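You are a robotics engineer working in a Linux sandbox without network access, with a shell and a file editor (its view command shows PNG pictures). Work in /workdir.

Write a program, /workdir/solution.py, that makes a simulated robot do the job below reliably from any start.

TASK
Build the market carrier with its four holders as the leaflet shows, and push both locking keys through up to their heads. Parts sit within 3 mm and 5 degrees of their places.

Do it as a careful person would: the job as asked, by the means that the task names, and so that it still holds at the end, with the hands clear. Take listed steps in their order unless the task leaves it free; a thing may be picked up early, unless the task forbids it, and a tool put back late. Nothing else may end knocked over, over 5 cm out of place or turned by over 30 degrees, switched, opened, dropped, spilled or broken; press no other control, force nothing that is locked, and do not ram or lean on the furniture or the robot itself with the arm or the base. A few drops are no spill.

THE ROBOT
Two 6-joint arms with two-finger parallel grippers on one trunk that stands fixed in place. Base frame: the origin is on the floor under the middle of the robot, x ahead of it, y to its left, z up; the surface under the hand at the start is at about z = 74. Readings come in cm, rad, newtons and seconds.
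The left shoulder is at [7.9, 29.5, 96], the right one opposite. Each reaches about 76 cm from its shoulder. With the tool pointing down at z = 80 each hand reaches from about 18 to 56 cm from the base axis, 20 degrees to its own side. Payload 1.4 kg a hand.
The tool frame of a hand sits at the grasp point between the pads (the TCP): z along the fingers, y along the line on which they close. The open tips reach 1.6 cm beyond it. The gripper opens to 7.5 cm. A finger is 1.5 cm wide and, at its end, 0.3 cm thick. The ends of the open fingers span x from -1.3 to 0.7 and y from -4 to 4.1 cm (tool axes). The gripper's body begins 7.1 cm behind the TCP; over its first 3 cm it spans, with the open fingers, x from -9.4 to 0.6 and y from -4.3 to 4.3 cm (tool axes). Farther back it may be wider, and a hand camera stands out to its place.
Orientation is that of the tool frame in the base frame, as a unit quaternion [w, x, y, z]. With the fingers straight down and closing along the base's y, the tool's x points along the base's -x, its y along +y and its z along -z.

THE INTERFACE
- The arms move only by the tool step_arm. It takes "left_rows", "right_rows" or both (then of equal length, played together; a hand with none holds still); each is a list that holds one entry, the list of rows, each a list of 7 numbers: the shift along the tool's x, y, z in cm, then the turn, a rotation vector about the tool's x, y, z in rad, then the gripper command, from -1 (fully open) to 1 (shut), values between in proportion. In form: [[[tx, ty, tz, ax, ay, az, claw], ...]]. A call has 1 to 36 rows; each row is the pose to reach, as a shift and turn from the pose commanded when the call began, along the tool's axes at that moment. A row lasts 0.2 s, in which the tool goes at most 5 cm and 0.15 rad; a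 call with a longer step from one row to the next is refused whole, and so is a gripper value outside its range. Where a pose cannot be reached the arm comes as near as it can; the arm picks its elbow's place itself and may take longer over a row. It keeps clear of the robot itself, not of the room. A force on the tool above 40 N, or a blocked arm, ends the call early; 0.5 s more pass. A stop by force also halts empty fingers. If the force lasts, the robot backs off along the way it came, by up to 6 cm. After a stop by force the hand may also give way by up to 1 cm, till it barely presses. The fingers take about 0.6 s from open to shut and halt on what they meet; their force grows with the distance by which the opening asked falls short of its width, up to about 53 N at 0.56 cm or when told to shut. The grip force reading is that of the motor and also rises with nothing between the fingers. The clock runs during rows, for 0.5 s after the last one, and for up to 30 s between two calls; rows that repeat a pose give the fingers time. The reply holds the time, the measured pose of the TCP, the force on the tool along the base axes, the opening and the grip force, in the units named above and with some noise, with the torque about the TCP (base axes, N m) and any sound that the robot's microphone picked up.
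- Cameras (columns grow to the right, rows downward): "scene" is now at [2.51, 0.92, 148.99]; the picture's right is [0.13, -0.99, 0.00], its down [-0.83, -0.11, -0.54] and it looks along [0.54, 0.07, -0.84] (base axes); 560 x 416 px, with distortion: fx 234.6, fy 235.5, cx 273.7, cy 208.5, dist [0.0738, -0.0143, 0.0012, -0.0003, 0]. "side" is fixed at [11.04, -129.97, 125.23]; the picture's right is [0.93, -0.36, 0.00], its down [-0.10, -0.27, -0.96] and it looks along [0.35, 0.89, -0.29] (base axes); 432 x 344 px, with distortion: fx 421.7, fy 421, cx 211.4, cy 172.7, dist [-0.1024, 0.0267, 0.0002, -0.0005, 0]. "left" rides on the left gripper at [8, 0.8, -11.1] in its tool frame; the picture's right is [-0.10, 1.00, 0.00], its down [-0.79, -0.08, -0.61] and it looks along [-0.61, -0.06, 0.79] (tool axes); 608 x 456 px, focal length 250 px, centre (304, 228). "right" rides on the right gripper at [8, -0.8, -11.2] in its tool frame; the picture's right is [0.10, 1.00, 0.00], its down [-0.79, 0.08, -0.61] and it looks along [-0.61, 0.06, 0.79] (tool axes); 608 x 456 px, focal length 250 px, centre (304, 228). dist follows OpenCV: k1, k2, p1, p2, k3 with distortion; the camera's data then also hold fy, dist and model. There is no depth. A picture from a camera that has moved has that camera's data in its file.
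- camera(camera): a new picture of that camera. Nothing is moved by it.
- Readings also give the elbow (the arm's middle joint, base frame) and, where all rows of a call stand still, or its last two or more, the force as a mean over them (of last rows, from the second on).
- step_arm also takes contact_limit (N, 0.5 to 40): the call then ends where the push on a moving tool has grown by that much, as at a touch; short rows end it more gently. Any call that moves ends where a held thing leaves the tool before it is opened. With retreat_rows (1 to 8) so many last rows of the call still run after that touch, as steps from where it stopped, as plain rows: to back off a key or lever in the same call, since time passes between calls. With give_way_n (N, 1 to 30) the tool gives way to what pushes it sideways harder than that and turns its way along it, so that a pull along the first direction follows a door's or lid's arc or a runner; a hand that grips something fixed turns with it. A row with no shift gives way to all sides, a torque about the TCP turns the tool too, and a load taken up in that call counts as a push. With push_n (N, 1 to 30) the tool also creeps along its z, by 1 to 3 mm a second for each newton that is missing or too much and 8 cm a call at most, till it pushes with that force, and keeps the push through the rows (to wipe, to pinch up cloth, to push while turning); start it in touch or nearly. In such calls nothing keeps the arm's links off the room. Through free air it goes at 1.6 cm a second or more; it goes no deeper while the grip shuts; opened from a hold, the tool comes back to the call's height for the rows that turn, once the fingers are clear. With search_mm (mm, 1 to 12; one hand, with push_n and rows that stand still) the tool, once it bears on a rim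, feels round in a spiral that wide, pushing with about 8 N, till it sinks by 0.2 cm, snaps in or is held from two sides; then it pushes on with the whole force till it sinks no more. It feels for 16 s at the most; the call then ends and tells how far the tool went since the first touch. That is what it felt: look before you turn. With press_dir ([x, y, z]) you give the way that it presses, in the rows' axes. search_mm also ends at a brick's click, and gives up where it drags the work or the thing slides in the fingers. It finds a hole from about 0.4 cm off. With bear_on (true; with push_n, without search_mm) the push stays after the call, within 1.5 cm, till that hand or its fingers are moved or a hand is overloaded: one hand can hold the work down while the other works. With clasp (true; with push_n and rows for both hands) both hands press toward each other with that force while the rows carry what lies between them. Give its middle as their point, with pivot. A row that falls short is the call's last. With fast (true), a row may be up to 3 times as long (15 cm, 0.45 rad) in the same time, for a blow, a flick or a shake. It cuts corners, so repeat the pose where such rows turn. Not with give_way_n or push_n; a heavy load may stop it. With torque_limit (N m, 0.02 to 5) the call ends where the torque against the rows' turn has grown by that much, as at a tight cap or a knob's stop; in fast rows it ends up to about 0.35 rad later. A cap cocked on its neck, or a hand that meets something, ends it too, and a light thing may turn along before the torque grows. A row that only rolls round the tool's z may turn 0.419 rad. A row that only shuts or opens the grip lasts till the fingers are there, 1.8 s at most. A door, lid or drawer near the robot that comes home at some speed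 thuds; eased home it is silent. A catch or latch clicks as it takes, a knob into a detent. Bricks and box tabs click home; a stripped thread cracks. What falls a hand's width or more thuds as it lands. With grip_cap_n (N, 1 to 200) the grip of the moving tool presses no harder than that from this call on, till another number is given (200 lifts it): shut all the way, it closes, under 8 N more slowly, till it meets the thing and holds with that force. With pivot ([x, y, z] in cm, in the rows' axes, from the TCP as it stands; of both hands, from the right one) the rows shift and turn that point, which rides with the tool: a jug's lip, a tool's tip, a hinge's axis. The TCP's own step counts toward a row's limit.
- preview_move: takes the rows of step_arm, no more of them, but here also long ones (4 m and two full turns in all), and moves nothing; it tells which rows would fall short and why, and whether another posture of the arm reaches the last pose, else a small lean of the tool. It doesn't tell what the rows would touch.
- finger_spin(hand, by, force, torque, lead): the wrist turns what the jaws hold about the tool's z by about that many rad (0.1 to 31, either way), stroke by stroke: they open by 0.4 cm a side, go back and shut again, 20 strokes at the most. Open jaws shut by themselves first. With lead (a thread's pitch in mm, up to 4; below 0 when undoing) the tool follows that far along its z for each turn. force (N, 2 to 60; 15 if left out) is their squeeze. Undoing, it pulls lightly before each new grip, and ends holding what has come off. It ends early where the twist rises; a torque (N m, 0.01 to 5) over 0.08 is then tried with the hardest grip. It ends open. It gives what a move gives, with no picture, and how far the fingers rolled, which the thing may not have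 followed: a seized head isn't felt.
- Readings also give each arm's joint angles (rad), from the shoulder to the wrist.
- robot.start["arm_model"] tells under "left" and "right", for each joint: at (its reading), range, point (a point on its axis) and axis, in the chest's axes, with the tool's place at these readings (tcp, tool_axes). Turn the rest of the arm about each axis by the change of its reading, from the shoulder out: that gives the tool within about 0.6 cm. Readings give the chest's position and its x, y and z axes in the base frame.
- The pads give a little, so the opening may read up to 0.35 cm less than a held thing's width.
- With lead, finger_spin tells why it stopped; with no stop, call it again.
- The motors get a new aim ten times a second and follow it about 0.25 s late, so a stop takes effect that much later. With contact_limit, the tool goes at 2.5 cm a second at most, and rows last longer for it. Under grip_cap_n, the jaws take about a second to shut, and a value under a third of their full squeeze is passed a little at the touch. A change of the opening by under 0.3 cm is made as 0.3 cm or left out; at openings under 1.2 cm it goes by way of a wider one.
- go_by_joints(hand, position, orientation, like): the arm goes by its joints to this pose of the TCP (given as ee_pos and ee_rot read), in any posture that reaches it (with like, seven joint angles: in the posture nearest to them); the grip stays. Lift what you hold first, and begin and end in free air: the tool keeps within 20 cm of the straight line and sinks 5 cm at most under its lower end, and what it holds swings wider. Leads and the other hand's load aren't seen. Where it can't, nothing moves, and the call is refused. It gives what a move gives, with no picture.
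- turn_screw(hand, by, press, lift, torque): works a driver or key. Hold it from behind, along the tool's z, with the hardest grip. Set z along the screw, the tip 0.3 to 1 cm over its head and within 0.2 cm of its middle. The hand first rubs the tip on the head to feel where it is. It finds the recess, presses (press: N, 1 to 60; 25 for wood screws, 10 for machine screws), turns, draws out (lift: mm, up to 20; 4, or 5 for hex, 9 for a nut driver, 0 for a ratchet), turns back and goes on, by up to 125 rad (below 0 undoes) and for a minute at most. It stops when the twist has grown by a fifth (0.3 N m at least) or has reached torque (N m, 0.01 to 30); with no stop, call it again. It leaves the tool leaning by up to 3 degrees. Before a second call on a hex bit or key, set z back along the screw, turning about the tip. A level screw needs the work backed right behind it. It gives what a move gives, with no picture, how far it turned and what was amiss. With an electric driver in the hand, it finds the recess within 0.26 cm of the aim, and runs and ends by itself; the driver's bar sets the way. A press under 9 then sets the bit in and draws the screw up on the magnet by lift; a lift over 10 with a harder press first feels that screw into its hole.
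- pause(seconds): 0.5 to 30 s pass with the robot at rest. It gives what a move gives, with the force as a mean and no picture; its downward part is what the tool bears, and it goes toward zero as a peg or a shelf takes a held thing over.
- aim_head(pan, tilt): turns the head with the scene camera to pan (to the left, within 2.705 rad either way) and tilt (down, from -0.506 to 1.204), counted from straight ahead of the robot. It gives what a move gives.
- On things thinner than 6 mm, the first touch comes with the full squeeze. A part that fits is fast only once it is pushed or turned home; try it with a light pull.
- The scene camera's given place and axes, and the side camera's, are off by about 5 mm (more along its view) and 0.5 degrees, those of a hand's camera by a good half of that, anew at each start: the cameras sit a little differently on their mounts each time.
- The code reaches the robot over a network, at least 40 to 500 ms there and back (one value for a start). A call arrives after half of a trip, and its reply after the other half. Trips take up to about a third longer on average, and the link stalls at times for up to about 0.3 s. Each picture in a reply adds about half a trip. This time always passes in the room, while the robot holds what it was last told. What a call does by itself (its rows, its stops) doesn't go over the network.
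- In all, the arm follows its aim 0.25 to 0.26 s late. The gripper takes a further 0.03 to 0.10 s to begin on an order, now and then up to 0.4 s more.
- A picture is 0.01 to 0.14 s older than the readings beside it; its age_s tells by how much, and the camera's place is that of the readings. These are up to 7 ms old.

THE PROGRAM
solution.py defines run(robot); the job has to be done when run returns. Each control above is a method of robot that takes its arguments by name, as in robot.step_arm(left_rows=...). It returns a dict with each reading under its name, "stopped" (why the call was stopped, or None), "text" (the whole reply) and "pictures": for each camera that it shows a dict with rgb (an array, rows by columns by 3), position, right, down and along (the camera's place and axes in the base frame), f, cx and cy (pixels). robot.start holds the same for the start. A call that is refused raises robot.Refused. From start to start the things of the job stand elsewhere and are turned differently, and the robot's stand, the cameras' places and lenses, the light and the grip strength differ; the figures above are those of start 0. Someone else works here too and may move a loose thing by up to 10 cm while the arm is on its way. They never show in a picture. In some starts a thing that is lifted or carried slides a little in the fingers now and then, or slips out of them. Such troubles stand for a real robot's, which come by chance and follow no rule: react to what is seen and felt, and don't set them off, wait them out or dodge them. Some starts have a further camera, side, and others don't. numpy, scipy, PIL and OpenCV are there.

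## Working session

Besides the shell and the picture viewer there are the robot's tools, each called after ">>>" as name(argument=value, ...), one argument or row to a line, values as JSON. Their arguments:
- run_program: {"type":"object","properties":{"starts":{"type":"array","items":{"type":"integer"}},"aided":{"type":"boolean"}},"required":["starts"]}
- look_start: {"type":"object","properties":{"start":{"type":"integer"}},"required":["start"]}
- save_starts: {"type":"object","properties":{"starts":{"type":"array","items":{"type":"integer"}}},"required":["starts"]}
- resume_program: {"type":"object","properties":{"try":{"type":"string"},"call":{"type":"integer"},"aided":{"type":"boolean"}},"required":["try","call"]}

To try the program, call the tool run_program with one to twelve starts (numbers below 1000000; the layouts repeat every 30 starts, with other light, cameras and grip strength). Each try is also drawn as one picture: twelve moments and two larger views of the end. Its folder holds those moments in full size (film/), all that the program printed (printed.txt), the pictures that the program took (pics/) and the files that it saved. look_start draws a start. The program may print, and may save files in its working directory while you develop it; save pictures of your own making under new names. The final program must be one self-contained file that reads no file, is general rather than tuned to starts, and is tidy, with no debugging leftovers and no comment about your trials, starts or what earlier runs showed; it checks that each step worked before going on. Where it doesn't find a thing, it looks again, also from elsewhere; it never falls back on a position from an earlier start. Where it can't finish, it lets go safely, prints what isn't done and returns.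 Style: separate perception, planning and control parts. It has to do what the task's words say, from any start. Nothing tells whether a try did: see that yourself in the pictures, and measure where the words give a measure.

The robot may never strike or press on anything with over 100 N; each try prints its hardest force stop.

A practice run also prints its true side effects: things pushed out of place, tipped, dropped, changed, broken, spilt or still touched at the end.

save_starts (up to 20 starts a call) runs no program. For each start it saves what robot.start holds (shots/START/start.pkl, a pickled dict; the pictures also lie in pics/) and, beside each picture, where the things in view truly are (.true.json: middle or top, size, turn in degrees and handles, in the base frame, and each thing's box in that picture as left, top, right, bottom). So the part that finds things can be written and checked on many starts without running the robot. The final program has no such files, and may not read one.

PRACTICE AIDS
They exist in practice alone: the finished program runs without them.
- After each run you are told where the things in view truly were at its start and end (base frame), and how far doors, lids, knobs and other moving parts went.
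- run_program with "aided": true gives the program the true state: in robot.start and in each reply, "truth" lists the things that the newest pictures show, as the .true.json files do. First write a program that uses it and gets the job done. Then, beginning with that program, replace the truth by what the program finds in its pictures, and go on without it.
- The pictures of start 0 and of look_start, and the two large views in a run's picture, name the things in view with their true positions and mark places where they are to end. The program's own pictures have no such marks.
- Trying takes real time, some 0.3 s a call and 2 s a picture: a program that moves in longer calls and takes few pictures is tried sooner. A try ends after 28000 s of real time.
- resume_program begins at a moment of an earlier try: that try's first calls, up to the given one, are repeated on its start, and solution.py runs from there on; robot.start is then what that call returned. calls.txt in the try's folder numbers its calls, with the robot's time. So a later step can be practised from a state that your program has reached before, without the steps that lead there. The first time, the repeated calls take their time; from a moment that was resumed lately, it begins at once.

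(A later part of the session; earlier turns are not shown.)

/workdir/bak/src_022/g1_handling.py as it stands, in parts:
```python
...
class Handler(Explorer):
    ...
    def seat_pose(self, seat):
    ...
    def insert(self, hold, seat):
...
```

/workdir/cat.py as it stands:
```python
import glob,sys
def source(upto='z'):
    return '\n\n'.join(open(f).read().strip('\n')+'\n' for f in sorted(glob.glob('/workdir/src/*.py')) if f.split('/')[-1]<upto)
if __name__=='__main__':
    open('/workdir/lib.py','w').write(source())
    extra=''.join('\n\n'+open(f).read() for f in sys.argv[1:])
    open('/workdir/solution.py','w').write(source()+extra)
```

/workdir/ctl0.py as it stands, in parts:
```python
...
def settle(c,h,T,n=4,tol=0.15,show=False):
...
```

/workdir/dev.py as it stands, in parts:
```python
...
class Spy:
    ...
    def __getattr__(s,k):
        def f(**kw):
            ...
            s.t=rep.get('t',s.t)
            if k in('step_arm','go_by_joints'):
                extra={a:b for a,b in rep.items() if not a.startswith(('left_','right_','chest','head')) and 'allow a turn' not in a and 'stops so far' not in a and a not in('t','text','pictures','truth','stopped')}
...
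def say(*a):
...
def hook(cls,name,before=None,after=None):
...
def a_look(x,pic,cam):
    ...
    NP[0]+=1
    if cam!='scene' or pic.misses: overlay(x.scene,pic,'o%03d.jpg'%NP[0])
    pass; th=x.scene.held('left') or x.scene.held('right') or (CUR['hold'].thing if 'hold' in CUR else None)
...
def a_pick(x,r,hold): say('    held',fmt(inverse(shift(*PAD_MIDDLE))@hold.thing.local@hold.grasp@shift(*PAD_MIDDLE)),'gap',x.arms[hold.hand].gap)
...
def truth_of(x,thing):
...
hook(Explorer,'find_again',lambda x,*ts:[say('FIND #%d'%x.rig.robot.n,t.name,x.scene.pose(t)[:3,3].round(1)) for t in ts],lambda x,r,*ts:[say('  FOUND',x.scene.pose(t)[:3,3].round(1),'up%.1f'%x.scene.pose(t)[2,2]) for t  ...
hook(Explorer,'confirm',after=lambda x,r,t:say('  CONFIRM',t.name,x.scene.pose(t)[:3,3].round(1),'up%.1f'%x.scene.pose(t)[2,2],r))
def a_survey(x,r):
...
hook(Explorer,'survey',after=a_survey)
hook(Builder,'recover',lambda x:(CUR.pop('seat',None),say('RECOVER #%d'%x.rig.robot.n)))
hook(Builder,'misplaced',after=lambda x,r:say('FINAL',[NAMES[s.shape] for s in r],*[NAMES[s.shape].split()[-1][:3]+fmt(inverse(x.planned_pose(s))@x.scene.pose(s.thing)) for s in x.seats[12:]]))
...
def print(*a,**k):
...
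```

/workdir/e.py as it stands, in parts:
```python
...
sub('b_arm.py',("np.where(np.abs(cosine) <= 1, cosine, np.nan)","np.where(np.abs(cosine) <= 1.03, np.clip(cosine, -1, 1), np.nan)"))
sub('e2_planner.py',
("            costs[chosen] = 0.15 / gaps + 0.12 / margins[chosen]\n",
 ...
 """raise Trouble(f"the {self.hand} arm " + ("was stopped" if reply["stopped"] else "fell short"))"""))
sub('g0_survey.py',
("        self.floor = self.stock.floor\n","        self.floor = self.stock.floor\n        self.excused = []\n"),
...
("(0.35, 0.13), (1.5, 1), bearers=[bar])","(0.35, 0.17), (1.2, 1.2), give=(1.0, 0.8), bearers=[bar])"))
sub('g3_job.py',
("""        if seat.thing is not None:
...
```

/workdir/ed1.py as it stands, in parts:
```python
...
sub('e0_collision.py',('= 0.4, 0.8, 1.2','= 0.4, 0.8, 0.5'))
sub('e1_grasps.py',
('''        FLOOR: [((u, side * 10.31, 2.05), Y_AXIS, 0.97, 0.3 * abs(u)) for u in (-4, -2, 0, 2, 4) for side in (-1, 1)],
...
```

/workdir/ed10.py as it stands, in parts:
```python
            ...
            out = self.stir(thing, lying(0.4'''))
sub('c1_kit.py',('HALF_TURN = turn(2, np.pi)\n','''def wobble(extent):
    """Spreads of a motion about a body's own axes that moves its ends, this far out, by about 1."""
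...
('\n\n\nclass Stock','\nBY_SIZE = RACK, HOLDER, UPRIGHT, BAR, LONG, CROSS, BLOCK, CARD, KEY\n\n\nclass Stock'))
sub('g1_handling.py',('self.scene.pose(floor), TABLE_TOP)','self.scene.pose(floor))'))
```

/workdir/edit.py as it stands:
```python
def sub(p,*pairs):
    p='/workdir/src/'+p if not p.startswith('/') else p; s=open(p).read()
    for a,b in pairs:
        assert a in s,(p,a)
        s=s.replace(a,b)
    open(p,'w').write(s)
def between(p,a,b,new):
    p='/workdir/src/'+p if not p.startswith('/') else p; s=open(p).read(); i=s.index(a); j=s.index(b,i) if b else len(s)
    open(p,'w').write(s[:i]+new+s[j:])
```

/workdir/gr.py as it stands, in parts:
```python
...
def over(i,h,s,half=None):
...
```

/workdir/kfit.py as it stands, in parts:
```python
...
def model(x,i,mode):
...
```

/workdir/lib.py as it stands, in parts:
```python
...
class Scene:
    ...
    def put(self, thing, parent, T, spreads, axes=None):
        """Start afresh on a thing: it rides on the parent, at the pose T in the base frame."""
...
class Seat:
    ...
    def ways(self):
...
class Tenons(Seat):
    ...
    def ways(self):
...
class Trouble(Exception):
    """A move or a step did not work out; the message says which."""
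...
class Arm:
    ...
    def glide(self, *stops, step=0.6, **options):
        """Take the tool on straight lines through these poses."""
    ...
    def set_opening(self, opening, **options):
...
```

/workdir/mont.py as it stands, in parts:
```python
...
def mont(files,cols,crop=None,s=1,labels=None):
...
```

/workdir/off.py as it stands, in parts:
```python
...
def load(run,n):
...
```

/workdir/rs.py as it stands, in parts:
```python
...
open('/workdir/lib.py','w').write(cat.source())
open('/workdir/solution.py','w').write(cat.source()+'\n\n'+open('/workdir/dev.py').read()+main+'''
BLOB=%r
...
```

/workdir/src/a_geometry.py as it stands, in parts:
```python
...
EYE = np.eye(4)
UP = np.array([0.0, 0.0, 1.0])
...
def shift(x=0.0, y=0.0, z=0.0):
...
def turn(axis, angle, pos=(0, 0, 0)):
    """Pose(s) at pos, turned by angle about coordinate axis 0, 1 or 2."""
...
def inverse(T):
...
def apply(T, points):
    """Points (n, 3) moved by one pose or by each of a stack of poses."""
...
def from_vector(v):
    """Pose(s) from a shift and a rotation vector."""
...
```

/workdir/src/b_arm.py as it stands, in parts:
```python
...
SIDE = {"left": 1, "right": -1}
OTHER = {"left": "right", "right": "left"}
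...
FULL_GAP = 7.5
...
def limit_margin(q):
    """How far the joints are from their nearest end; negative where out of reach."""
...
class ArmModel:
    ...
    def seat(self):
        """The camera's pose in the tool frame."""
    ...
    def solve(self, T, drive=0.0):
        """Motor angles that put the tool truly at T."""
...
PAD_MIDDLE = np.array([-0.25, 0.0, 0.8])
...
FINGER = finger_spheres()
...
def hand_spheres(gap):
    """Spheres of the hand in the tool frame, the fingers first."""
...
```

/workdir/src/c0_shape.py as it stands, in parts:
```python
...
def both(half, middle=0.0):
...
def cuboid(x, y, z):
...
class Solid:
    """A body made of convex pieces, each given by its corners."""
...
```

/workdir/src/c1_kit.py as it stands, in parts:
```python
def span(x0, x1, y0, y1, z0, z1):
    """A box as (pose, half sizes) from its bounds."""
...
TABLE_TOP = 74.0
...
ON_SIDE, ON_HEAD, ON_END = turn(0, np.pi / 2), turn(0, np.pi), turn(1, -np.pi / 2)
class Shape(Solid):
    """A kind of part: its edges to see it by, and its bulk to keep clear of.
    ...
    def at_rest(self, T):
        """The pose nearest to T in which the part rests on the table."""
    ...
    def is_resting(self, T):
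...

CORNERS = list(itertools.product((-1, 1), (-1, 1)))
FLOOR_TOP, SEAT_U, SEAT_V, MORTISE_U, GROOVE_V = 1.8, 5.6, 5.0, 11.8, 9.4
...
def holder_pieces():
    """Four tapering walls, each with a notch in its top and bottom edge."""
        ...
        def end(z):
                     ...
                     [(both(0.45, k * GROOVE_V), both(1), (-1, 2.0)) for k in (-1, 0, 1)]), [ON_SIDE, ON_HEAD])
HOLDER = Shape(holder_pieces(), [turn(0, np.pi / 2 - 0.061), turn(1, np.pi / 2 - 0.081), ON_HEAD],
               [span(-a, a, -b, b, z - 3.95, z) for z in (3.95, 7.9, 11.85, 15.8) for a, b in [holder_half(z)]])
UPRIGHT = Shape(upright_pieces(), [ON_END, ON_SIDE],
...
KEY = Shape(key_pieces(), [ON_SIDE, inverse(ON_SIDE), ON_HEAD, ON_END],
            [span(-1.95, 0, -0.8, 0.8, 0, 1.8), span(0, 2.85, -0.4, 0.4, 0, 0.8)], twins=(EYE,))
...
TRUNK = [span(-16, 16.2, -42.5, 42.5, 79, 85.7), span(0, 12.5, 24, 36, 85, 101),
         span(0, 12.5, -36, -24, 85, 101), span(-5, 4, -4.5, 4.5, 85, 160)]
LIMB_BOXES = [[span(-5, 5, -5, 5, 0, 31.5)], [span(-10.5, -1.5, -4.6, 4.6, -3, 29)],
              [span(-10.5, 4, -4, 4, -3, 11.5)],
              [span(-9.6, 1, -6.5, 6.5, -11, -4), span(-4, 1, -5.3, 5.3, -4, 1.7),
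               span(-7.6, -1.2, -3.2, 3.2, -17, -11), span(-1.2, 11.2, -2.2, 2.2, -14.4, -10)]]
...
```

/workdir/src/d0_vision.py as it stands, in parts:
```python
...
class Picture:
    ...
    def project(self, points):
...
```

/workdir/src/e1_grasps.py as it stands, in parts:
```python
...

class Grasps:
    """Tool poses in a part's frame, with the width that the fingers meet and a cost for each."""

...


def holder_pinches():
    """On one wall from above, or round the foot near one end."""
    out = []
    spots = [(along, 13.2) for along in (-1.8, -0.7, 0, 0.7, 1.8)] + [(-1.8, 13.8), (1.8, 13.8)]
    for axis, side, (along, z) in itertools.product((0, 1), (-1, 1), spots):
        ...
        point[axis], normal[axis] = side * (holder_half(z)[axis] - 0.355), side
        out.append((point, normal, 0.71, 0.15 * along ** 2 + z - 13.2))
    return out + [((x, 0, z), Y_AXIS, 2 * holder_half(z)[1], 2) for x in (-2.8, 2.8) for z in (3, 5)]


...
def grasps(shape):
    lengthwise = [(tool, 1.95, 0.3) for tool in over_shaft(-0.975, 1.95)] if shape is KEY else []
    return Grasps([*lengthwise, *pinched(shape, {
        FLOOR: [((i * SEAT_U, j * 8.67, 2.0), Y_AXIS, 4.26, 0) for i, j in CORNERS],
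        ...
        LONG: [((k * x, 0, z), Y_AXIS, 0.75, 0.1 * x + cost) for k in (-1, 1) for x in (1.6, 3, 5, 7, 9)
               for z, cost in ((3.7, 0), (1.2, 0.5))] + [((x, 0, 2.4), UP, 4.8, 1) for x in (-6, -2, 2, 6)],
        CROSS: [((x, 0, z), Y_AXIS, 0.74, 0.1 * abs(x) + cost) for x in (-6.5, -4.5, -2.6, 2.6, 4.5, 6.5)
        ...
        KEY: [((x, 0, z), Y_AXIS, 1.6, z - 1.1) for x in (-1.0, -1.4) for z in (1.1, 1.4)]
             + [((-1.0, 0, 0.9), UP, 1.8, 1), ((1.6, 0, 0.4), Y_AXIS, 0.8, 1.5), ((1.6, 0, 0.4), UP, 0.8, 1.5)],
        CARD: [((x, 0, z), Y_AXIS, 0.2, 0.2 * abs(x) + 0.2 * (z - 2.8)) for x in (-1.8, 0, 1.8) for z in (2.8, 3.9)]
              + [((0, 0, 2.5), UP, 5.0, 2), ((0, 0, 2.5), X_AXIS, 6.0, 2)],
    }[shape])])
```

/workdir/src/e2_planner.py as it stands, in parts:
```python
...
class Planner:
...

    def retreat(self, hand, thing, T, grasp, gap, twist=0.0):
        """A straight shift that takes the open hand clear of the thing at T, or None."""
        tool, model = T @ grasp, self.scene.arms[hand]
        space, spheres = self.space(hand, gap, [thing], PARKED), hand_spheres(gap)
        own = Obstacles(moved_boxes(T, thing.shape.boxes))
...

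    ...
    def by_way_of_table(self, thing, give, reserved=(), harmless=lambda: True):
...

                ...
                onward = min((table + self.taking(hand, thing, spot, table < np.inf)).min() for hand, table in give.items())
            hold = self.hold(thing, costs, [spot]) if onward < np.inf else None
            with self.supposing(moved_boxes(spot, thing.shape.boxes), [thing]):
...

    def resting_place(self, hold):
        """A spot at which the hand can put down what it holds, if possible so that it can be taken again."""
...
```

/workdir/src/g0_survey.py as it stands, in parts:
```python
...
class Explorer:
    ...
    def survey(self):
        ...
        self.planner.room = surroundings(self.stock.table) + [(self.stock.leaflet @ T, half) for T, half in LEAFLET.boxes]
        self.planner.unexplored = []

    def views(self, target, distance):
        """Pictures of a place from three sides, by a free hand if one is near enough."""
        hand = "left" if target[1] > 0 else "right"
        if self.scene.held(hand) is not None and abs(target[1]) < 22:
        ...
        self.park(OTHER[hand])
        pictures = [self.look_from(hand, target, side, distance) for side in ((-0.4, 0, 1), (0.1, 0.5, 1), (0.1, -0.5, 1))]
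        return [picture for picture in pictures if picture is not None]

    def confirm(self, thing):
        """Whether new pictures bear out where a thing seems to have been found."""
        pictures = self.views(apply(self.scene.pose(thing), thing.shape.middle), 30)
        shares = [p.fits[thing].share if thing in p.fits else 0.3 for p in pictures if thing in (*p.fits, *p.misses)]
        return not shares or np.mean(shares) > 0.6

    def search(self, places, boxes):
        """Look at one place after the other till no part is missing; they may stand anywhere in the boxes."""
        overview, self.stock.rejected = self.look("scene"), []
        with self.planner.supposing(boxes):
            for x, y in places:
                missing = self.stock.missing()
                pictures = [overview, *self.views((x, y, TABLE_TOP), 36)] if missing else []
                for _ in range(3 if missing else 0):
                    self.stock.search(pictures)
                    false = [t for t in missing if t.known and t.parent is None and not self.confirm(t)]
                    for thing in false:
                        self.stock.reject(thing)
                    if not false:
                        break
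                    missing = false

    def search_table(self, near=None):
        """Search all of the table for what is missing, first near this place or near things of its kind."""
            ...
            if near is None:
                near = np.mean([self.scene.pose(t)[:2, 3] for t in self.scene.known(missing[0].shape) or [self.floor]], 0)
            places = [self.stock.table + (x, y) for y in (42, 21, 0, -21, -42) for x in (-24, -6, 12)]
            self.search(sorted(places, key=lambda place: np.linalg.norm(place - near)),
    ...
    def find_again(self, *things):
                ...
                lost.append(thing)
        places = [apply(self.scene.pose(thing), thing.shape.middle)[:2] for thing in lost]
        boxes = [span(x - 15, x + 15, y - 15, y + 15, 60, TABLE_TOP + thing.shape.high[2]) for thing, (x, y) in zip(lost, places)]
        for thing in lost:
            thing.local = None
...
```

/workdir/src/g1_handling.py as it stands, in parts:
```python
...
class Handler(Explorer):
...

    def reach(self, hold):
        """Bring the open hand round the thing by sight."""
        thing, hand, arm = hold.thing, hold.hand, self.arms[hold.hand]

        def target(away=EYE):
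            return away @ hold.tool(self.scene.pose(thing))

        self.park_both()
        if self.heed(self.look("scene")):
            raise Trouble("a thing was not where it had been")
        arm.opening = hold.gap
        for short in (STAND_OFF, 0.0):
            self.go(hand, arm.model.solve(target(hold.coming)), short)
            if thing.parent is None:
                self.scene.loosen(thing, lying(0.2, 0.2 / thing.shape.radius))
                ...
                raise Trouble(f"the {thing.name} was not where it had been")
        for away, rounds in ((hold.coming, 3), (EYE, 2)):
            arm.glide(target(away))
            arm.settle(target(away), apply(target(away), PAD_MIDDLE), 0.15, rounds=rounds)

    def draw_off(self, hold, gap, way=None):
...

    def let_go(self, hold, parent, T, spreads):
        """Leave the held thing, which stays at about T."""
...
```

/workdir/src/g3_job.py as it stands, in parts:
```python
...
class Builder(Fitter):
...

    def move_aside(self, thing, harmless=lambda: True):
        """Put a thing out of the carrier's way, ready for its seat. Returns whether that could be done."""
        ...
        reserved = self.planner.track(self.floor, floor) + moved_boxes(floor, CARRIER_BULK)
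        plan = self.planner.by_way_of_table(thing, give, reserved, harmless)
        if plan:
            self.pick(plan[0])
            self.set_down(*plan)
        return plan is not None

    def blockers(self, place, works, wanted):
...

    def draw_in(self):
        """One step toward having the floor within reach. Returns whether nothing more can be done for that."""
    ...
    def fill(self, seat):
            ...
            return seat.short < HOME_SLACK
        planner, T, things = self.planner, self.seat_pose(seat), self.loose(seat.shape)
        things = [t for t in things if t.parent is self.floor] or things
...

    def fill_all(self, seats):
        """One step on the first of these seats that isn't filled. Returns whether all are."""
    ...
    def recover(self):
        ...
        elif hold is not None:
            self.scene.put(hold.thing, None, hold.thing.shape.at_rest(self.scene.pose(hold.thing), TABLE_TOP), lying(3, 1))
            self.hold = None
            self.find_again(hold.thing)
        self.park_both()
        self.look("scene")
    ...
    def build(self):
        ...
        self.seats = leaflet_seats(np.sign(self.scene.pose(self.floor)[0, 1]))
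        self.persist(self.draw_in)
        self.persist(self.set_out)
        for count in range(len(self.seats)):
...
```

View /workdir/v.jpg

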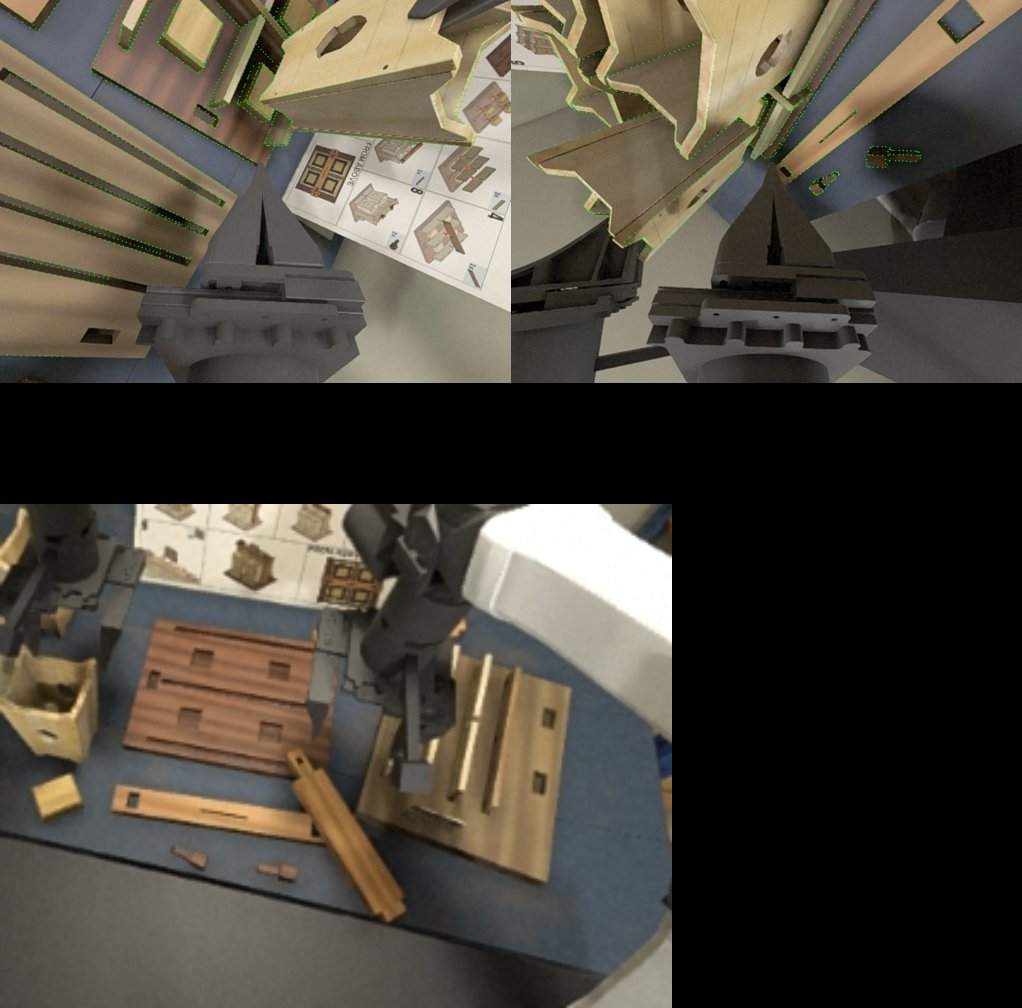

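```bash
cd /workdir && cat > ed11.py <<'EOF'
from edit import sub, between
# ---- grasps
between('e1_grasps.py','class Grasps:','def holder_pinches','''def through_window():
    """Tool poses in a holder's frame with one finger in its window and the other round its corner."""
    for (i, j), way in itertools.product(CORNERS, (-1, 1)):
        tools = rolled((i * 2.6, j * 3.2, 8.5), way * X_AXIS)
        yield from tools[j * tools[:, 1, 2] < -0.8]


def shallow(shape, entries):
    """Those of the grasps that would reach into the table under the fallen part, drawn up till they don't."""
    out = {}
    for rest, twin, (tool, width, cost) in itertools.product(shape.rests[1:], shape.twins, entries):
        T = rest @ twin @ tool
        if abs(T[2, 1]) < 0.1 and T[2, 2] < -0.4:
            lift = 0.2 - (apply(T, FINGER[:, :3])[:, 2] - FINGER[:, 3]).min()
            tool = inverse(rest @ twin) @ shift(z=lift) @ T
            if lift > 0 and apply(rest, shape.corners)[:, 2].max() > 0.6:
                out.setdefault(tuple(tool.round(2).ravel()), (tool, width, cost + 1 + lift))
    return list(out.values())


class Grasps:
    """Tool poses in a part's frame, with the width that the fingers meet and a cost for each."""

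    def __init__(self, entries):
        self.poses, self.widths, self.costs = map(np.array, zip(*entries))


''')
sub('e1_grasps.py',('''    lengthwise = [(tool, 1.95, 0.3) for tool in over_shaft(-0.975, 1.95)] if shape is KEY else []
    return Grasps([*lengthwise, *pinched(shape, {''','''    entries = list(pinched(shape, {'''),
('''    }[shape])])''','''    }[shape]))
    if shape is KEY:
        entries += [(tool, 1.95, 0.3) for tool in over_shaft(-0.975, 1.95)]
    if shape is HOLDER:
        entries += [(tool, 3.25, 3) for tool in through_window()]
    return Grasps(entries + shallow(shape, entries))'''),
('''((1.6, 0, 0.4), UP, 0.8, 1.5)],''','''((1.6, 0, 0.4), UP, 0.8, 1.5),
                ((0.45, 0, 0.9), X_AXIS, 4.8, 1.5)],'''),
('''    """On one wall from above, or round the foot near one end."""''','''    """On one wall at its top or bottom edge, or round the foot near one end."""'''),
('[(-1.8, 13.8), (1.8, 13.8)]','[(-1.8, 13.8), (1.8, 13.8), (0, 2.6)]'),
('0.15 * along ** 2 + z - 13.2','0.15 * along ** 2 + min(abs(z - 13.2), 1)'),
('for x in (-6, -2, 2, 6)]','for x in (-7, -3, 3, 7)]'))
# ---- planner
sub('e2_planner.py',('def retreat(self, hand, thing, T, grasp, gap, twist=0.0):','def retreat(self, hand, thing, T, grasp, gap, twist=0.0, other_q=PARKED):'),
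('space, spheres = self.space(hand, gap, [thing], PARKED), hand_spheres(gap)','space, spheres = self.space(hand, gap, [thing], other_q), hand_spheres(gap)'),
('''    def resting_place(self, hold):''','''    def meetings(self, thing, first, take, give):
        """Yields (cost, first, pose, i, j): at the pose the first hand can hold the thing by grasp i, and the other by j."""
        options = grasps(thing.shape)
        pairs = take[:, None] + give
        for j in np.flatnonzero(give < np.inf):
            gaps = Obstacles(LIMB_BOXES[3]).gaps(inverse(options.poses) @ options.poses[j], hand_spheres(FULL_GAP), 6.0)
            pairs[:, j] += np.where(gaps > 1.5, 6 / np.maximum(gaps, 1), np.inf)
        for _ in range(500 if pairs.min() < np.inf else 0):
            T = pose(Rotation.from_quat(self.rng.normal(size=4)).as_matrix(), self.rng.uniform((33, -12, 90), (50, 12, 112)))
            T = T @ shift(*-thing.shape.middle)
            costs = pairs + self.rate(first, thing, [T], TAKING_PLAY, pairs.min(1) < np.inf)[:, None]
            costs += self.rate(OTHER[first], thing, [T], TAKING_PLAY, costs.min(0) < np.inf)
            if costs.min() < np.inf:
                yield costs.min(), first, T, *np.unravel_index(costs.argmin(), costs.shape)

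    def by_way_of_air(self, thing, goal, give):
        """A hold, and a pose at which the other hand takes the thing over with a hold that suits the goal; or None."""
        take, options = self.any_taking(thing), grasps(thing.shape)
        meetings = [m for hand in take or () for m in self.meetings(thing, hand, take[hand].min(0), give[OTHER[hand]])]
        for cost, first, T, i, j in sorted(meetings, key=lambda meeting: meeting[0])[:60]:
            chosen = {first: i, OTHER[first]: j}
            q = {hand: self.scene.arms[hand].solve(T @ options.poses[k]) for hand, k in chosen.items()}
            gaps = {hand: opening(options.widths[k], 2 * TAKING_PLAY) for hand, k in chosen.items()}
            if (Obstacles(self.boxes([thing]) + TRUNK).gaps(T[None], thing.shape.spheres)[0] < 3
                    or min(self.space(hand, gaps[hand], [thing], q[OTHER[hand]]).gaps(q[hand])[0] for hand in SIDE) < 1):
                continue
            leaving, coming = (self.retreat(hand, thing, T, options.poses[k], gaps[hand], 0.0, q[OTHER[hand]]) for hand, k in chosen.items())
            hold = self.hold(thing, {first: np.where(np.arange(len(options.costs)) == i, take[first], np.inf)}, [])
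            last = self.retreat(OTHER[first], thing, goal, options.poses[j], opening(options.widths[j], LEAVING_PLAY))
            if all(found is not None for found in (leaving, coming, hold, last)):
                return hold, T, Hold(thing, OTHER[first], EYE, options.poses[j], options.widths[j], gaps[OTHER[first]], cost, coming)
        return None

    def resting_place(self, hold):'''))
# ---- handling
sub('g1_handling.py',('''        thing, hand, arm = hold.thing, hold.hand, self.arms[hold.hand]

        def target(away=EYE):
            return away @ hold.tool(self.scene.pose(thing))

        self.park_both()''','''        thing, hand = hold.thing, hold.hand
        self.park_both()'''),
('''        arm.opening = hold.gap
        for short in (STAND_OFF, 0.0):
            self.go(hand, arm.model.solve(target(hold.coming)), short)
''','''        for short in (STAND_OFF, 0.0):
            self.come_up(hold, short)
'''),
('''        for away, rounds in ((hold.coming, 3), (EYE, 2)):
            arm.glide(target(away))
            arm.settle(target(away), apply(target(away), PAD_MIDDLE), 0.15, rounds=rounds)
''','''        self.close_in(hold)
'''),
('''    def reach(self, hold):''','''    def come_up(self, hold, short):
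        """Take the open hand to where it comes at the thing from, or till so short of that."""
        arm = self.arms[hold.hand]
        arm.opening = hold.gap
        self.go(hold.hand, arm.model.solve(hold.coming @ hold.tool(self.scene.pose(hold.thing))), short)

    def close_in(self, hold):
        arm = self.arms[hold.hand]
        for away, rounds in ((hold.coming, 3), (EYE, 2)):
            target = away @ hold.tool(self.scene.pose(hold.thing))
            arm.glide(target)
            arm.settle(target, apply(target, PAD_MIDDLE), 0.15, rounds=rounds)

    def reach(self, hold):'''),
('''    def let_go(self, hold, parent, T, spreads):''','''    def pass_on(self, first, T, second):
        """Bring the held thing to the pose T, and let the other hand take it over."""
        thing, arm = first.thing, self.arms[second.hand]
        if not self.carry(first, lambda: T):
            raise Trouble("a thing was not where it had been")
        for short in (STAND_OFF, 0.0):
            self.come_up(second, short)
            self.watch(first, second.hand)
        self.close_in(second)
        arm.set_opening(0)
        gap = opening(first.width, 2 * TAKING_PLAY)
        way = self.planner.retreat(first.hand, thing, self.scene.pose(thing), inverse(thing.local), gap, 0.0, arm.q)
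        if way is None or not self.fingers_hold(second):
            self.draw_off(second, second.gap)
            raise Trouble(f"the {thing.name} could not be passed on")
        self.scene.put(thing, second.hand, arm.tool() @ inverse(second.grasp), 2 * IN_HAND, self.scene.pads(second.hand))
        self.hold = second
        self.draw_off(first, gap, way)
        self.watch(second, first.hand)
        self.park(first.hand)

    def let_go(self, hold, parent, T, spreads):'''))
# ---- survey
between('g0_survey.py','    def confirm(','    def search_table','''    def confirm(self, thing):
        """Whether new pictures bear out where a thing seems to have been found; if not, it is missing again."""
        pictures = self.views(apply(self.scene.pose(thing), thing.shape.middle), 30)
        shares = [p.fits[thing].share if thing in p.fits else 0.3 for p in pictures if thing in (*p.fits, *p.misses)]
        if sum(shares) <= 0.6 * len(shares):
            self.stock.reject(thing)
        return thing.known

    def search(self, places, boxes):
        """Look at one place after the other till no part is missing; they may stand anywhere in the boxes."""
        overview, self.stock.rejected = self.look("scene"), []
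        with self.planner.supposing(boxes):
            for place in places:
                missing = self.stock.missing()
                pictures = [overview, *self.views(place, 34)] if missing else []
                for _ in range(3 if missing else 0):
                    self.stock.search(pictures)
                    missing = [t for t in missing if t.known and t.parent is None and not self.confirm(t)]
                    if not missing:
                        break

''')
sub('g0_survey.py',('''        self.planner.unexplored = []
''','''        self.planner.unexplored = []
        for thing in self.scene.known():
            if thing.parent is None and thing.local[2, 2] < 0.99:
                self.confirm(thing)
'''),
('''[self.scene.pose(t)[:2, 3] for t in self.scene.known(missing''','''[self.scene.pose(t)[:3, 3] for t in self.scene.known(missing'''),
('places = [self.stock.table + (x, y) for y','places = [np.r_[self.stock.table + (x, y), TABLE_TOP] for y'),
('''        places = [apply(self.scene.pose(thing), thing.shape.middle)[:2] for thing in lost]
        boxes = [span(x - 15, x + 15, y - 15, y + 15, 60, TABLE_TOP + thing.shape.high[2]) for thing, (x, y) in zip(lost, places)]
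''','''        places = [apply(self.scene.pose(thing), thing.shape.middle) for thing in lost]
        boxes = [span(x - 15, x + 15, y - 15, y + 15, 60, z + thing.shape.middle[2]) for thing, (x, y, z) in zip(lost, places)]
'''),
('''        """Pictures of a place from three sides, by a free hand if one is near enough."""''','''        """Pictures of a place from several sides, by a free hand if one is near enough."""'''),
('''for side in ((-0.4, 0, 1), (0.1, 0.5, 1), (0.1, -0.5, 1))]''','''
                    for side in ((-0.1, 0, 1), (0.15, 0.45, 1), (-0.55, 0, 1), (0.15, -0.45, 1))]'''),
('side, distance) \n','side, distance)\n'))
# ---- job
sub('g3_job.py',('''            self.scene.put(hold.thing, None, hold.thing.shape.at_rest(self.scene.pose(hold.thing), TABLE_TOP), lying(3, 1))
            self.hold = None
            self.find_again(hold.thing)
''','''            self.hold, arm = None, self.arms[hold.hand]
            self.scene.put(hold.thing, None, self.planner.landing(hold.thing), lying(3, 1))
            if self.planner.space(hold.hand, arm.gap).gaps(arm.model.solve(shift(z=LIFT) @ arm.tool()))[0] > 0.5:
                arm.glide(shift(z=LIFT) @ arm.tool())
            self.find_again(hold.thing)
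'''),
('''    def draw_in(self):''','''    def clear_up(self, but=None):
        """One step toward having no fallen part, but one of this shape, lie on another. Returns whether nothing more can be done."""
        for thing in self.on_table():
            others = [t for t in self.scene.known() if t not in (thing, self.stock.rack)]
            if (thing.shape is not but and not thing.shape.is_resting(thing.local)
                    and any(self.planner.touched_by(moved_boxes(self.scene.pose(t), t.shape.boxes), [thing], 0.6) for t in others)
                    and self.move_aside(thing)):
                return False
        return True

    def draw_in(self):'''),
('''        self.persist(self.draw_in)
''','''        self.persist(self.clear_up)
        self.persist(self.draw_in)
'''))
between('g3_job.py','        planner, T, things = self.planner','    def fill_all','''        if self.clear_up(seat.shape):
            self.fetch(seat)
        return False

    def fit(self, seat, hold, *passing):
        """Take a part and fit it, with the other hand if a pose and a hold for passing it on are given."""
        try:
            self.pick(hold)
            if passing:
                self.pass_on(hold, *passing)
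            self.insert(self.hold, seat)
        except Trouble:
            hand = (self.hold or hold).hand
            self.planner.shunned[hand].append(self.arms[hand].tool())
            raise

    def fetch(self, seat):
        """Fit a part into the seat, one that has gone astray first; or else do something that makes that possible."""
        planner, T, things = self.planner, self.seat_pose(seat), self.loose(seat.shape)
        things = [t for t in things if t.parent is self.floor or (t.parent is None and not t.shape.is_resting(t.local))] or things
        give = self.giving(things[0], seat, T)
        if min(costs.min() for costs in give.values()) == np.inf:
            if self.make_room(T[:3, 3], lambda: min(costs.min() for costs in self.giving(things[0], seat, T).values()) < np.inf):
                return None
            raise Trouble(f"the {things[0].name}'s seat is out of reach")
        holds = [hold for thing in things for hold in [planner.direct(thing, T @ seat.last, give)] if hold]
        if holds:
            return self.fit(seat, min(holds, key=lambda hold: hold.cost))
        if any(self.put_by(thing, give) for thing in things):
            return None
        for thing in things:
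            plan = planner.by_way_of_air(thing, T @ seat.last, give)
            if plan:
                return self.fit(seat, *plan)
        helper = max(SIDE, key=lambda hand: give[hand].min())
        if any(self.free(thing) for thing in things) or any(self.put_by(thing, {helper: grasps(seat.shape).costs}) for thing in things):
            return None
        raise Trouble(f"no way to take a {things[0].name}")

''')
sub('g3_job.py',('''        plan = self.planner.by_way_of_table(thing, give, reserved, harmless)
        if plan:
            self.pick(plan[0])
            self.set_down(*plan)
        return plan is not None
''','''        return self.put_by(thing, give, reserved, harmless)
'''),('''    def move_aside(''','''    def put_by(self, thing, *demands):
        """Put a thing down where it meets the demands. Returns whether that could be done."""
        plan = self.planner.by_way_of_table(thing, *demands)
        if plan:
            self.pick(plan[0])
            self.set_down(*plan)
        return plan is not None

    def move_aside('''))
EOF
python3 ed11.py && cat > p8.py <<'EOF'
# every fallen rest of every part at a few places: which plan is found
from off import *
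import time,sys
run='025_start5'; snaps=sorted(int(f[-8:-4]) for f in glob.glob('runs/%s/s*.pkl'%run))
print({NAMES[s]:len(grasps(s).costs) for s in BY_SIZE[1:]})
class Done(Exception): pass
rng=np.random.default_rng(int(sys.argv[1]))
for shape in [globals()[k] for k in sys.argv[2:]]:
    for n in snaps[3:]:
        x=load(run,n); seat=next((s for s in x.seats if s.thing is None),None)
        if seat and seat.shape is shape and x.scene.pose(x.floor)[0,3]<49: break
    for r,rest in enumerate(shape.rests):
      if r==0: continue
      for rep in range(2):
        x=load(run,n); seat=next(s for s in x.seats if s.thing is None); L=x.loose(shape); th=L[0]
        for t in L[1:]: t.local=None
        S=x.planner.spots(th,[rest]); x.scene.put(th,None,S[rng.integers(len(S))],lying(.1,.01)); p0=apply(th.local,shape.middle)[:2].round(); out=[]; t0=time.time()
        x.pick=lambda h:None
        def sd(h,spot): out.append('set(%s w%.1f c%.0f up%s)'%(h.hand[0],h.width,h.cost,spot[2,:3].round().astype(int))); x.scene.put(h.thing,None,spot,lying(.1,.01))
        def fit(seat,h,*p): out.append('fit(%s w%.1f c%.1f%s)'%(h.hand[0],h.width,h.cost,' PASS w%.1f c%.1f'%(p[1].width,p[1].cost) if p else '')); raise Done
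        x.set_down,x.fit=sd,fit
        try:
            for k in range(4): x.fetch(seat)
        except Done: pass
        except Trouble as e: out.append(str(e))
        print(NAMES[shape],rest[2,:3].round().astype(int),p0,*out,'%.0fs'%(time.time()-t0),flush=True)
EOF
(OMP_NUM_THREADS=1 timeout 560 python3 p8.py 0 BLOCK LONG CROSS KEY > p8a.txt 2>&1 &) ; sleep 1; OMP_NUM_THREADS=1 timeout 560 python3 p8.py 0 HOLDER UPRIGHT BAR > p8b.txt 2>&1; tail -n 30 p8a.txt p8b.txt
```

```text
==> p8a.txt <==
{'holder': 440, 'upright': 874, 'handle bar': 694, 'long divider': 880, 'cross divider': 644, 'seat block': 300, 'stall card': 384, 'locking key': 597}
seat block [ 0  0 -1] [45. 40.] set(l w0.7 c1 up[0 0 1]) set(l w5.3 c1 up[ 0  0 -1]) set(l w4.4 c3 up[1 0 0]) fit(l w4.4 c1.8) 9s
seat block [ 0  0 -1] [ 58. -46.] set(r w4.4 c4 up[ 0  0 -1]) set(l w4.4 c1 up[ 0  0 -1]) set(l w4.4 c1 up[ 0  0 -1]) set(l w4.4 c1 up[ 0  0 -1]) 17s
seat block [0 1 0] [55. 46.] set(l w5.3 c1 up[0 0 1]) fit(r w5.3 c1.8) 3s
seat block [0 1 0] [44. 46.] set(l w5.3 c1 up[0 1 0]) fit(l w5.3 c2.1) 2s
seat block [1 0 0] [34. 46.] set(l w0.7 c1 up[0 0 1]) set(l w4.4 c1 up[1 0 0]) fit(l w4.4 c1.7) 4s
seat block [1 0 0] [44. 46.] set(l w4.4 c1 up[-1  0  0]) fit(l w4.4 c1.8) 3s
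long divider [0 1 0] [32. 47.] fit(l w4.8 c3.9 PASS w0.8 c8.5) 7s
long divider [0 1 0] [24. 43.] fit(l w4.8 c3.9 PASS w0.8 c7.7) 7s

==> p8b.txt <==
{'holder': 440, 'upright': 874, 'handle bar': 694, 'long divider': 880, 'cross divider': 644, 'seat block': 300, 'stall card': 384, 'locking key': 597}
holder [0 1 0] [41. 46.] no way to take a holder 2s
holder [0 1 0] [44. 28.] no way to take a holder 3s
holder [-1  0  0] [44. 28.] fit(r w0.7 c1.8) 0s
holder [-1  0  0] [48. 41.] set(l w6.5 c3 up[1 0 0]) fit(r w0.7 c1.1) 1s
holder [ 0  0 -1] [26. 37.] set(l w6.8 c3 up[-1  0  0]) fit(l w0.7 c1.5) 5s
holder [ 0  0 -1] [53. 45.] fit(l w0.7 c1.3 PASS w0.7 c3.5) 12s
upright [1 0 0] [62. 48.] set(l w4.6 c4 up[-1  0  0]) fit(l w4.6 c3.0) 1s
upright [1 0 0] [61. 38.] set(l w4.6 c4 up[-1  0  0]) fit(l w4.6 c3.0) 1s
upright [0 1 0] [52. 50.] set(l w1.4 c1 up[ 0 -1  0]) fit(l w1.4 c1.2) 1s
upright [0 1 0] [48. 46.] set(l w1.4 c1 up[0 1 0]) fit(l w1.4 c1.2) 1s
handle bar [ 0  0 -1] [36. 39.] fit(l w3.4 c2.4 PASS w3.4 c5.9) 8s
handle bar [ 0  0 -1] [47. 41.] fit(l w3.4 c3.2 PASS w3.4 c5.8) 9s
handle bar [0 1 0] [37. 28.] fit(l w1.6 c1.3 PASS w3.4 c4.6) 10s
handle bar [0 1 0] [35. 46.] fit(l w1.6 c1.3 PASS w3.4 c4.6) 10s
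```

```bash
cd /workdir && cat > h2.py <<'EOF'
from off import *
from mont import mont
C=[]
for d in glob.glob('shots/*'):
    st=pickle.load(open(d+'/start.pkl','rb'))
    for cam in SIDE:
        p=Picture(cam,st['pictures'][cam],None); tr=json.load(open(d+'/pics/000_%s.true.json'%cam)); tr=tr if isinstance(tr,list) else tr.get('things',tr)
        for t in tr:
            if 'holder' not in t['name']: continue
            for k in (0,1):
                T=turn(2,np.radians(t['yaw'])+k*np.pi,(*t['centre'][:2],74)); e=apply(inverse(T),p.pose[:3,3])-(0,3.6,8.5)
                u=p.project(apply(inverse(p.pose)@T,(0,3.6,8.5)))
                if e[1]>0 and p.within(u,30) and u[1]<230: C.append((e[1]/np.linalg.norm(e)**2.5,p,T))
C.sort(key=lambda c:-c[0]); ims=[]
for _,p,T in C[:14]:
    for sp in (1,.15):
        s=Sight(p,p.pose,HOLDER,T,[]); f=Fit([s],np.diag(np.array([1,1,.7,.04,.04,.06])*sp)**2,np.random.default_rng(0)); T=T@from_vector(f.motion)
    if f.share<.6 or len(ims)>=4: continue
    X,Z=np.meshgrid(np.arange(-2.5,2.5,.02),np.arange(11.5,5,-.02)); P=np.dstack([X,3.09+.061*Z,Z])
    im=cv2.remap(p.rgb[:,:,::-1].copy(),np.float32(p.project(apply(inverse(p.pose)@T,P.reshape(-1,3))).reshape(*X.shape,2)),None,2)
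    im=cv2.normalize(im,None,0,255,32)
    for a in range(-2,3):
        for z in range(6,12): cv2.circle(im,(int((a+2.5)*50),int((11.5-z)*50)),1,(0,0,255),-1)
    ims.append(im)
cv2.imwrite('v.jpg',mont(ims,4),[1,88])
EOF
python3 h2.py; tail -n +10 p8a.txt
```

```text
long divider [ 0  0 -1] [ 55. -49.] set(r w0.8 c6 up[ 0  0 -1]) fit(l w0.8 c0.9 PASS w0.8 c4.7) 19s
long divider [ 0  0 -1] [53. 45.] fit(l w0.8 c1.0 PASS w0.8 c4.8) 8sTraceback (most recent call last):
  File "/workdir/h2.py", line 25, in <module>
    cv2.imwrite('v.jpg',mont(ims,4),[1,88])
                        ~~~~^^^^^^^
  File "/workdir/mont.py", line 10, in mont
    h=max(i.shape[0] for i in ims); w=max(i.shape[1] for i in ims)
ValueError: max() iterable argument is empty
```

View /workdir/v.jpg

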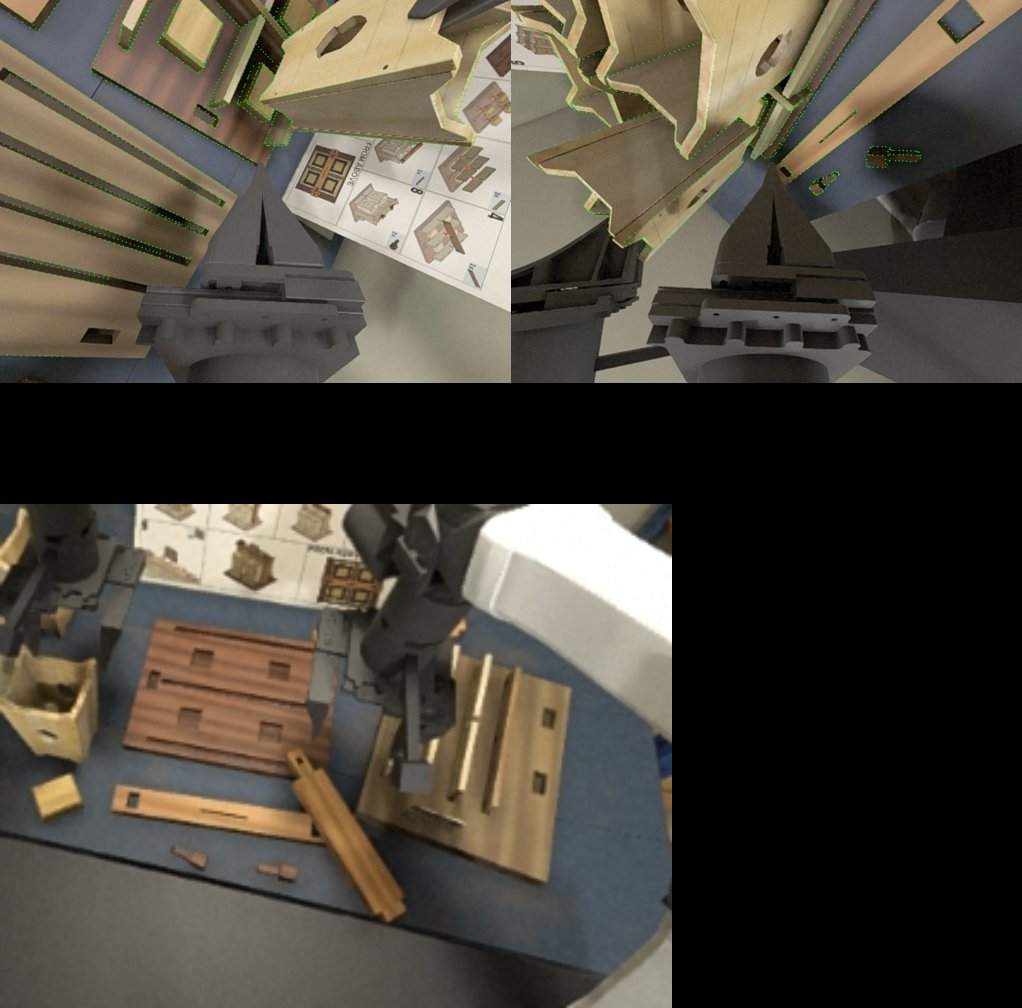

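```bash
cd /workdir && cat > ed12.py <<'EOF'
from edit import sub, between
sub('c1_kit.py',('CORNERS = list(','''class Pierced(Shape):
    """A holder's shape, with the windows that a finger can go into; they play no part in seeing it."""

    WINDOWS = Solid([np.vstack([cuboid(both(half), both(9), [z]) for half, z in ((0.2, 6.1), (1.1, 7.6), (1.35, 8.6), (1.0, 9.6), (0.3, 10.3))])])

    def distance(self, points):
        return np.maximum(super().distance(points), -self.WINDOWS.distance(points))


CORNERS = list('''),('HOLDER = Shape(holder_pieces(), [turn(0, np.pi / 2 - 0.061), turn(1, np.pi / 2 - 0.081), ON_HEAD],\n','HOLDER = Pierced(holder_pieces(), [turn(0, np.pi / 2 - 0.061), turn(1, np.pi / 2 - 0.081), ON_HEAD],\n  '))
sub('e2_planner.py',('''            hold = self.hold(thing, costs, [spot]) if onward''','''            onward += 2 * (thing.shape.stable[0][2, 2] - spot[2, 2])
            hold = self.hold(thing, costs, [spot]) if onward'''))
sub('/workdir/dev.py',('''    if cam!='scene' or pic.misses: overlay''','''    for t in x.scene.known(HOLDER):
        for tw in HOLDER.twins:
            T=x.scene.pose(t)@tw; e=apply(inverse(T),pic.pose[:3,3])-(0,3.6,8.5); u=pic.project(apply(inverse(pic.pose)@T,(0,3.6,8.5))); m=e[1]/np.linalg.norm(e)**2
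            if t in pic.fits and m>.028 and pic.within(u,30):
                X,Z=np.meshgrid(np.arange(-2.5,2.5,.02),np.arange(11.5,5,-.02)); P=np.dstack([X,3.09+.061*Z,Z])
                cv2.imwrite('w%03d_%d.jpg'%(m*1000,NP[0]),cv2.remap(pic.rgb[:,:,::-1].copy(),np.float32(pic.project(apply(inverse(pic.pose)@T,P.reshape(-1,3))).reshape(*X.shape,2)),None,2))
    if cam!='scene' or pic.misses: overlay'''),
("after=lambda x,r,t:say('  CONFIRM',t.name,x.scene.pose(t)[:3,3].round(1),'up%.1f'%x.scene.pose(t)[2,2],r))","lambda x,t:say('  CONFIRM?',t.name,apply(x.scene.pose(t),t.shape.middle).round(1),'up',x.scene.pose(t)[2,:3]),lambda x,r,t:say('  CONFIRMED',r,*(truth_of(x,t) if r else ())))"),
("hook(Builder,'recover'","hook(Handler,'pass_on',lambda x,a,T,b:say('  PASS',apply(T,a.thing.shape.middle).round(1),'w%.1f c%.1f'%(b.width,b.cost),apply(b.grasp,PAD_MIDDLE).round(1)),lambda x,r,a,T,b:a_pick(x,r,b))\nhook(Builder,'recover'"),
("            if k in('step_arm','go_by_joints'):","            if k=='go_by_joints': say('  AIM #%d'%s.n,kw['hand'],np.round(kw['position'],0))\n            if k in('step_arm','go_by_joints'):"))
EOF
python3 ed12.py; cat tr.sh; OMP_NUM_THREADS=1 timeout 400 python3 p8.py 1 HOLDER BLOCK CARD 2>&1 | tail -n +2;  tail -n +12 p8a.txt
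```

```text
#!/bin/sh
# short trace of a run folder
grep -E "REACH|DONE|>>|! |FIND|FOUND|CONFIRM|SURVEY|SLIDE|SQUEEZE|FINAL|SET|RECOVER" runs/$1/trace.txt | sed -E 's/ short 0.00.*//; s/ +/ /g; s/\[ /[/g; s/ z \[.*//; s/ gaps .*//; s/seat block/blk/; s/locking key/key/; s/ divider//; s/REACH //; s/ t[0-9]+ / /' | awk '/^ DONE/{printf " ok%s", $NF; next} /^ SET/{printf "%s",$0; next} {printf "\n%s",$0}' | cut -c1-${2:-170}; echo
holder [0 1 0] [34. 41.] set(l w3.2 c4 up[0 0 1]) fit(l w0.7 c0.6) 2s
holder [0 1 0] [49. 33.] fit(l w3.2 c3.9) 0s
holder [-1  0  0] [56. 43.] set(l w6.8 c3 up[-1  0  0]) fit(l w0.7 c0.7) 1s
holder [-1  0  0] [44. 47.] set(l w6.5 c3 up[1 0 0]) fit(r w0.7 c1.1) 1s
holder [ 0  0 -1] [56. 35.] set(l w6.8 c3 up[-1  0  0]) fit(l w0.7 c1.7) 2s
holder [ 0  0 -1] [31. 41.] set(l w6.5 c3 up[-1  0  0]) set(l w6.8 c3 up[1 0 0]) fit(l w0.7 c0.7) 3s
seat block [ 0  0 -1] [24. 16.] set(l w5.3 c3 up[0 1 0]) fit(l w5.3 c2.1) 4s
seat block [ 0  0 -1] [45. 32.] set(l w0.7 c1 up[0 0 1]) set(l w5.3 c2 up[ 0  0 -1]) set(l w4.4 c3 up[-1  0  0]) fit(l w4.4 c1.7) 11s
seat block [0 1 0] [ 23. -44.] set(r w5.3 c1 up[0 1 0]) fit(r w5.3 c1.8) 3s
seat block [0 1 0] [24. 47.] set(l w5.3 c1 up[0 1 0]) fit(l w5.3 c2.1) 2s
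seat block [1 0 0] [ 52. -45.] set(r w3.2 c8 up[-1  0  0]) fit(r w4.4 c1.9) 2s
seat block [1 0 0] [27. 43.] set(l w4.4 c1 up[-1  0  0]) fit(l w4.4 c1.8) 2s
stall card [0 1 0] [25. -6.] no way to take a stall card 0s
stall card [0 1 0] [48. 43.] no way to take a stall card 0s
cross divider [0 1 0] [49. 45.] fit(l w4.0 c3.6 PASS w0.7 c7.6) 5s
cross divider [0 1 0] [51. 37.] fit(l w4.0 c3.7 PASS w0.7 c6.5) 5s
cross divider [ 0  0 -1] [48. 41.] fit(l w0.7 c1.5 PASS w0.7 c4.1) 6s
cross divider [ 0  0 -1] [ 43. -49.] fit(r w0.7 c6.8 PASS w0.7 c9.2) 5s
locking key [0 1 0] [46. 20.] set(l w1.9 c3 up[0 1 0]) fit(l w1.9 c3.4) 1s
locking key [0 1 0] [ 25. -45.] fit(r w1.9 c4.1) 0s
locking key [ 0 -1  0] [25. 13.] set(l w1.9 c4 up[ 0 -1  0]) set(l w1.9 c3 up[ 0 -1  0]) set(l w1.9 c4 up[0 0 1]) fit(r w1.9 c1.9) 21s
locking key [ 0 -1  0] [46. 42.] set(l w1.9 c4 up[0 0 1]) fit(l w1.6 c1.9) 1s
```

```bash
cd /workdir && cat > ed13.py <<'EOF'
from edit import sub, between
between('e2_planner.py','        return (self.rate(hand, thing, [T @ seat.last','    def hold(','''        options = grasps(thing.shape)
        costs = options.costs + self.rate(hand, thing, [T @ seat.last, T @ seat.mouth, T @ seat.approach], LEAVING_PLAY)
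        starts = T @ np.array([way[0].pose for way in seat.ways()])[:, None] @ options.poses[costs < np.inf]
        barred = (limit_margin(self.scene.arms[hand].solve(starts)) < 0.08).mean(0)
        costs[costs < np.inf] += np.where(barred < 1, barred, np.inf)
        return costs

''')
EOF
python3 ed13.py; pkill -f p8.py; sed -i 's/SET|RECOVER/SET|RECOVER|PASS|AIM/' tr.sh; OMP_NUM_THREADS=1 timeout 400 python3 p8.py 1 UPRIGHT 2>&1 | tail -n 2 && python3 cat.py dev.py && cp -r src bak/src_026
```

```text
upright [0 1 0] [46. 52.] set(l w1.4 c6 up[0 1 0]) fit(l w1.4 c1.2) 1s
upright [0 1 0] [43. 44.] set(l w1.4 c1 up[ 0 -1  0]) fit(l w1.4 c1.2) 1s
```

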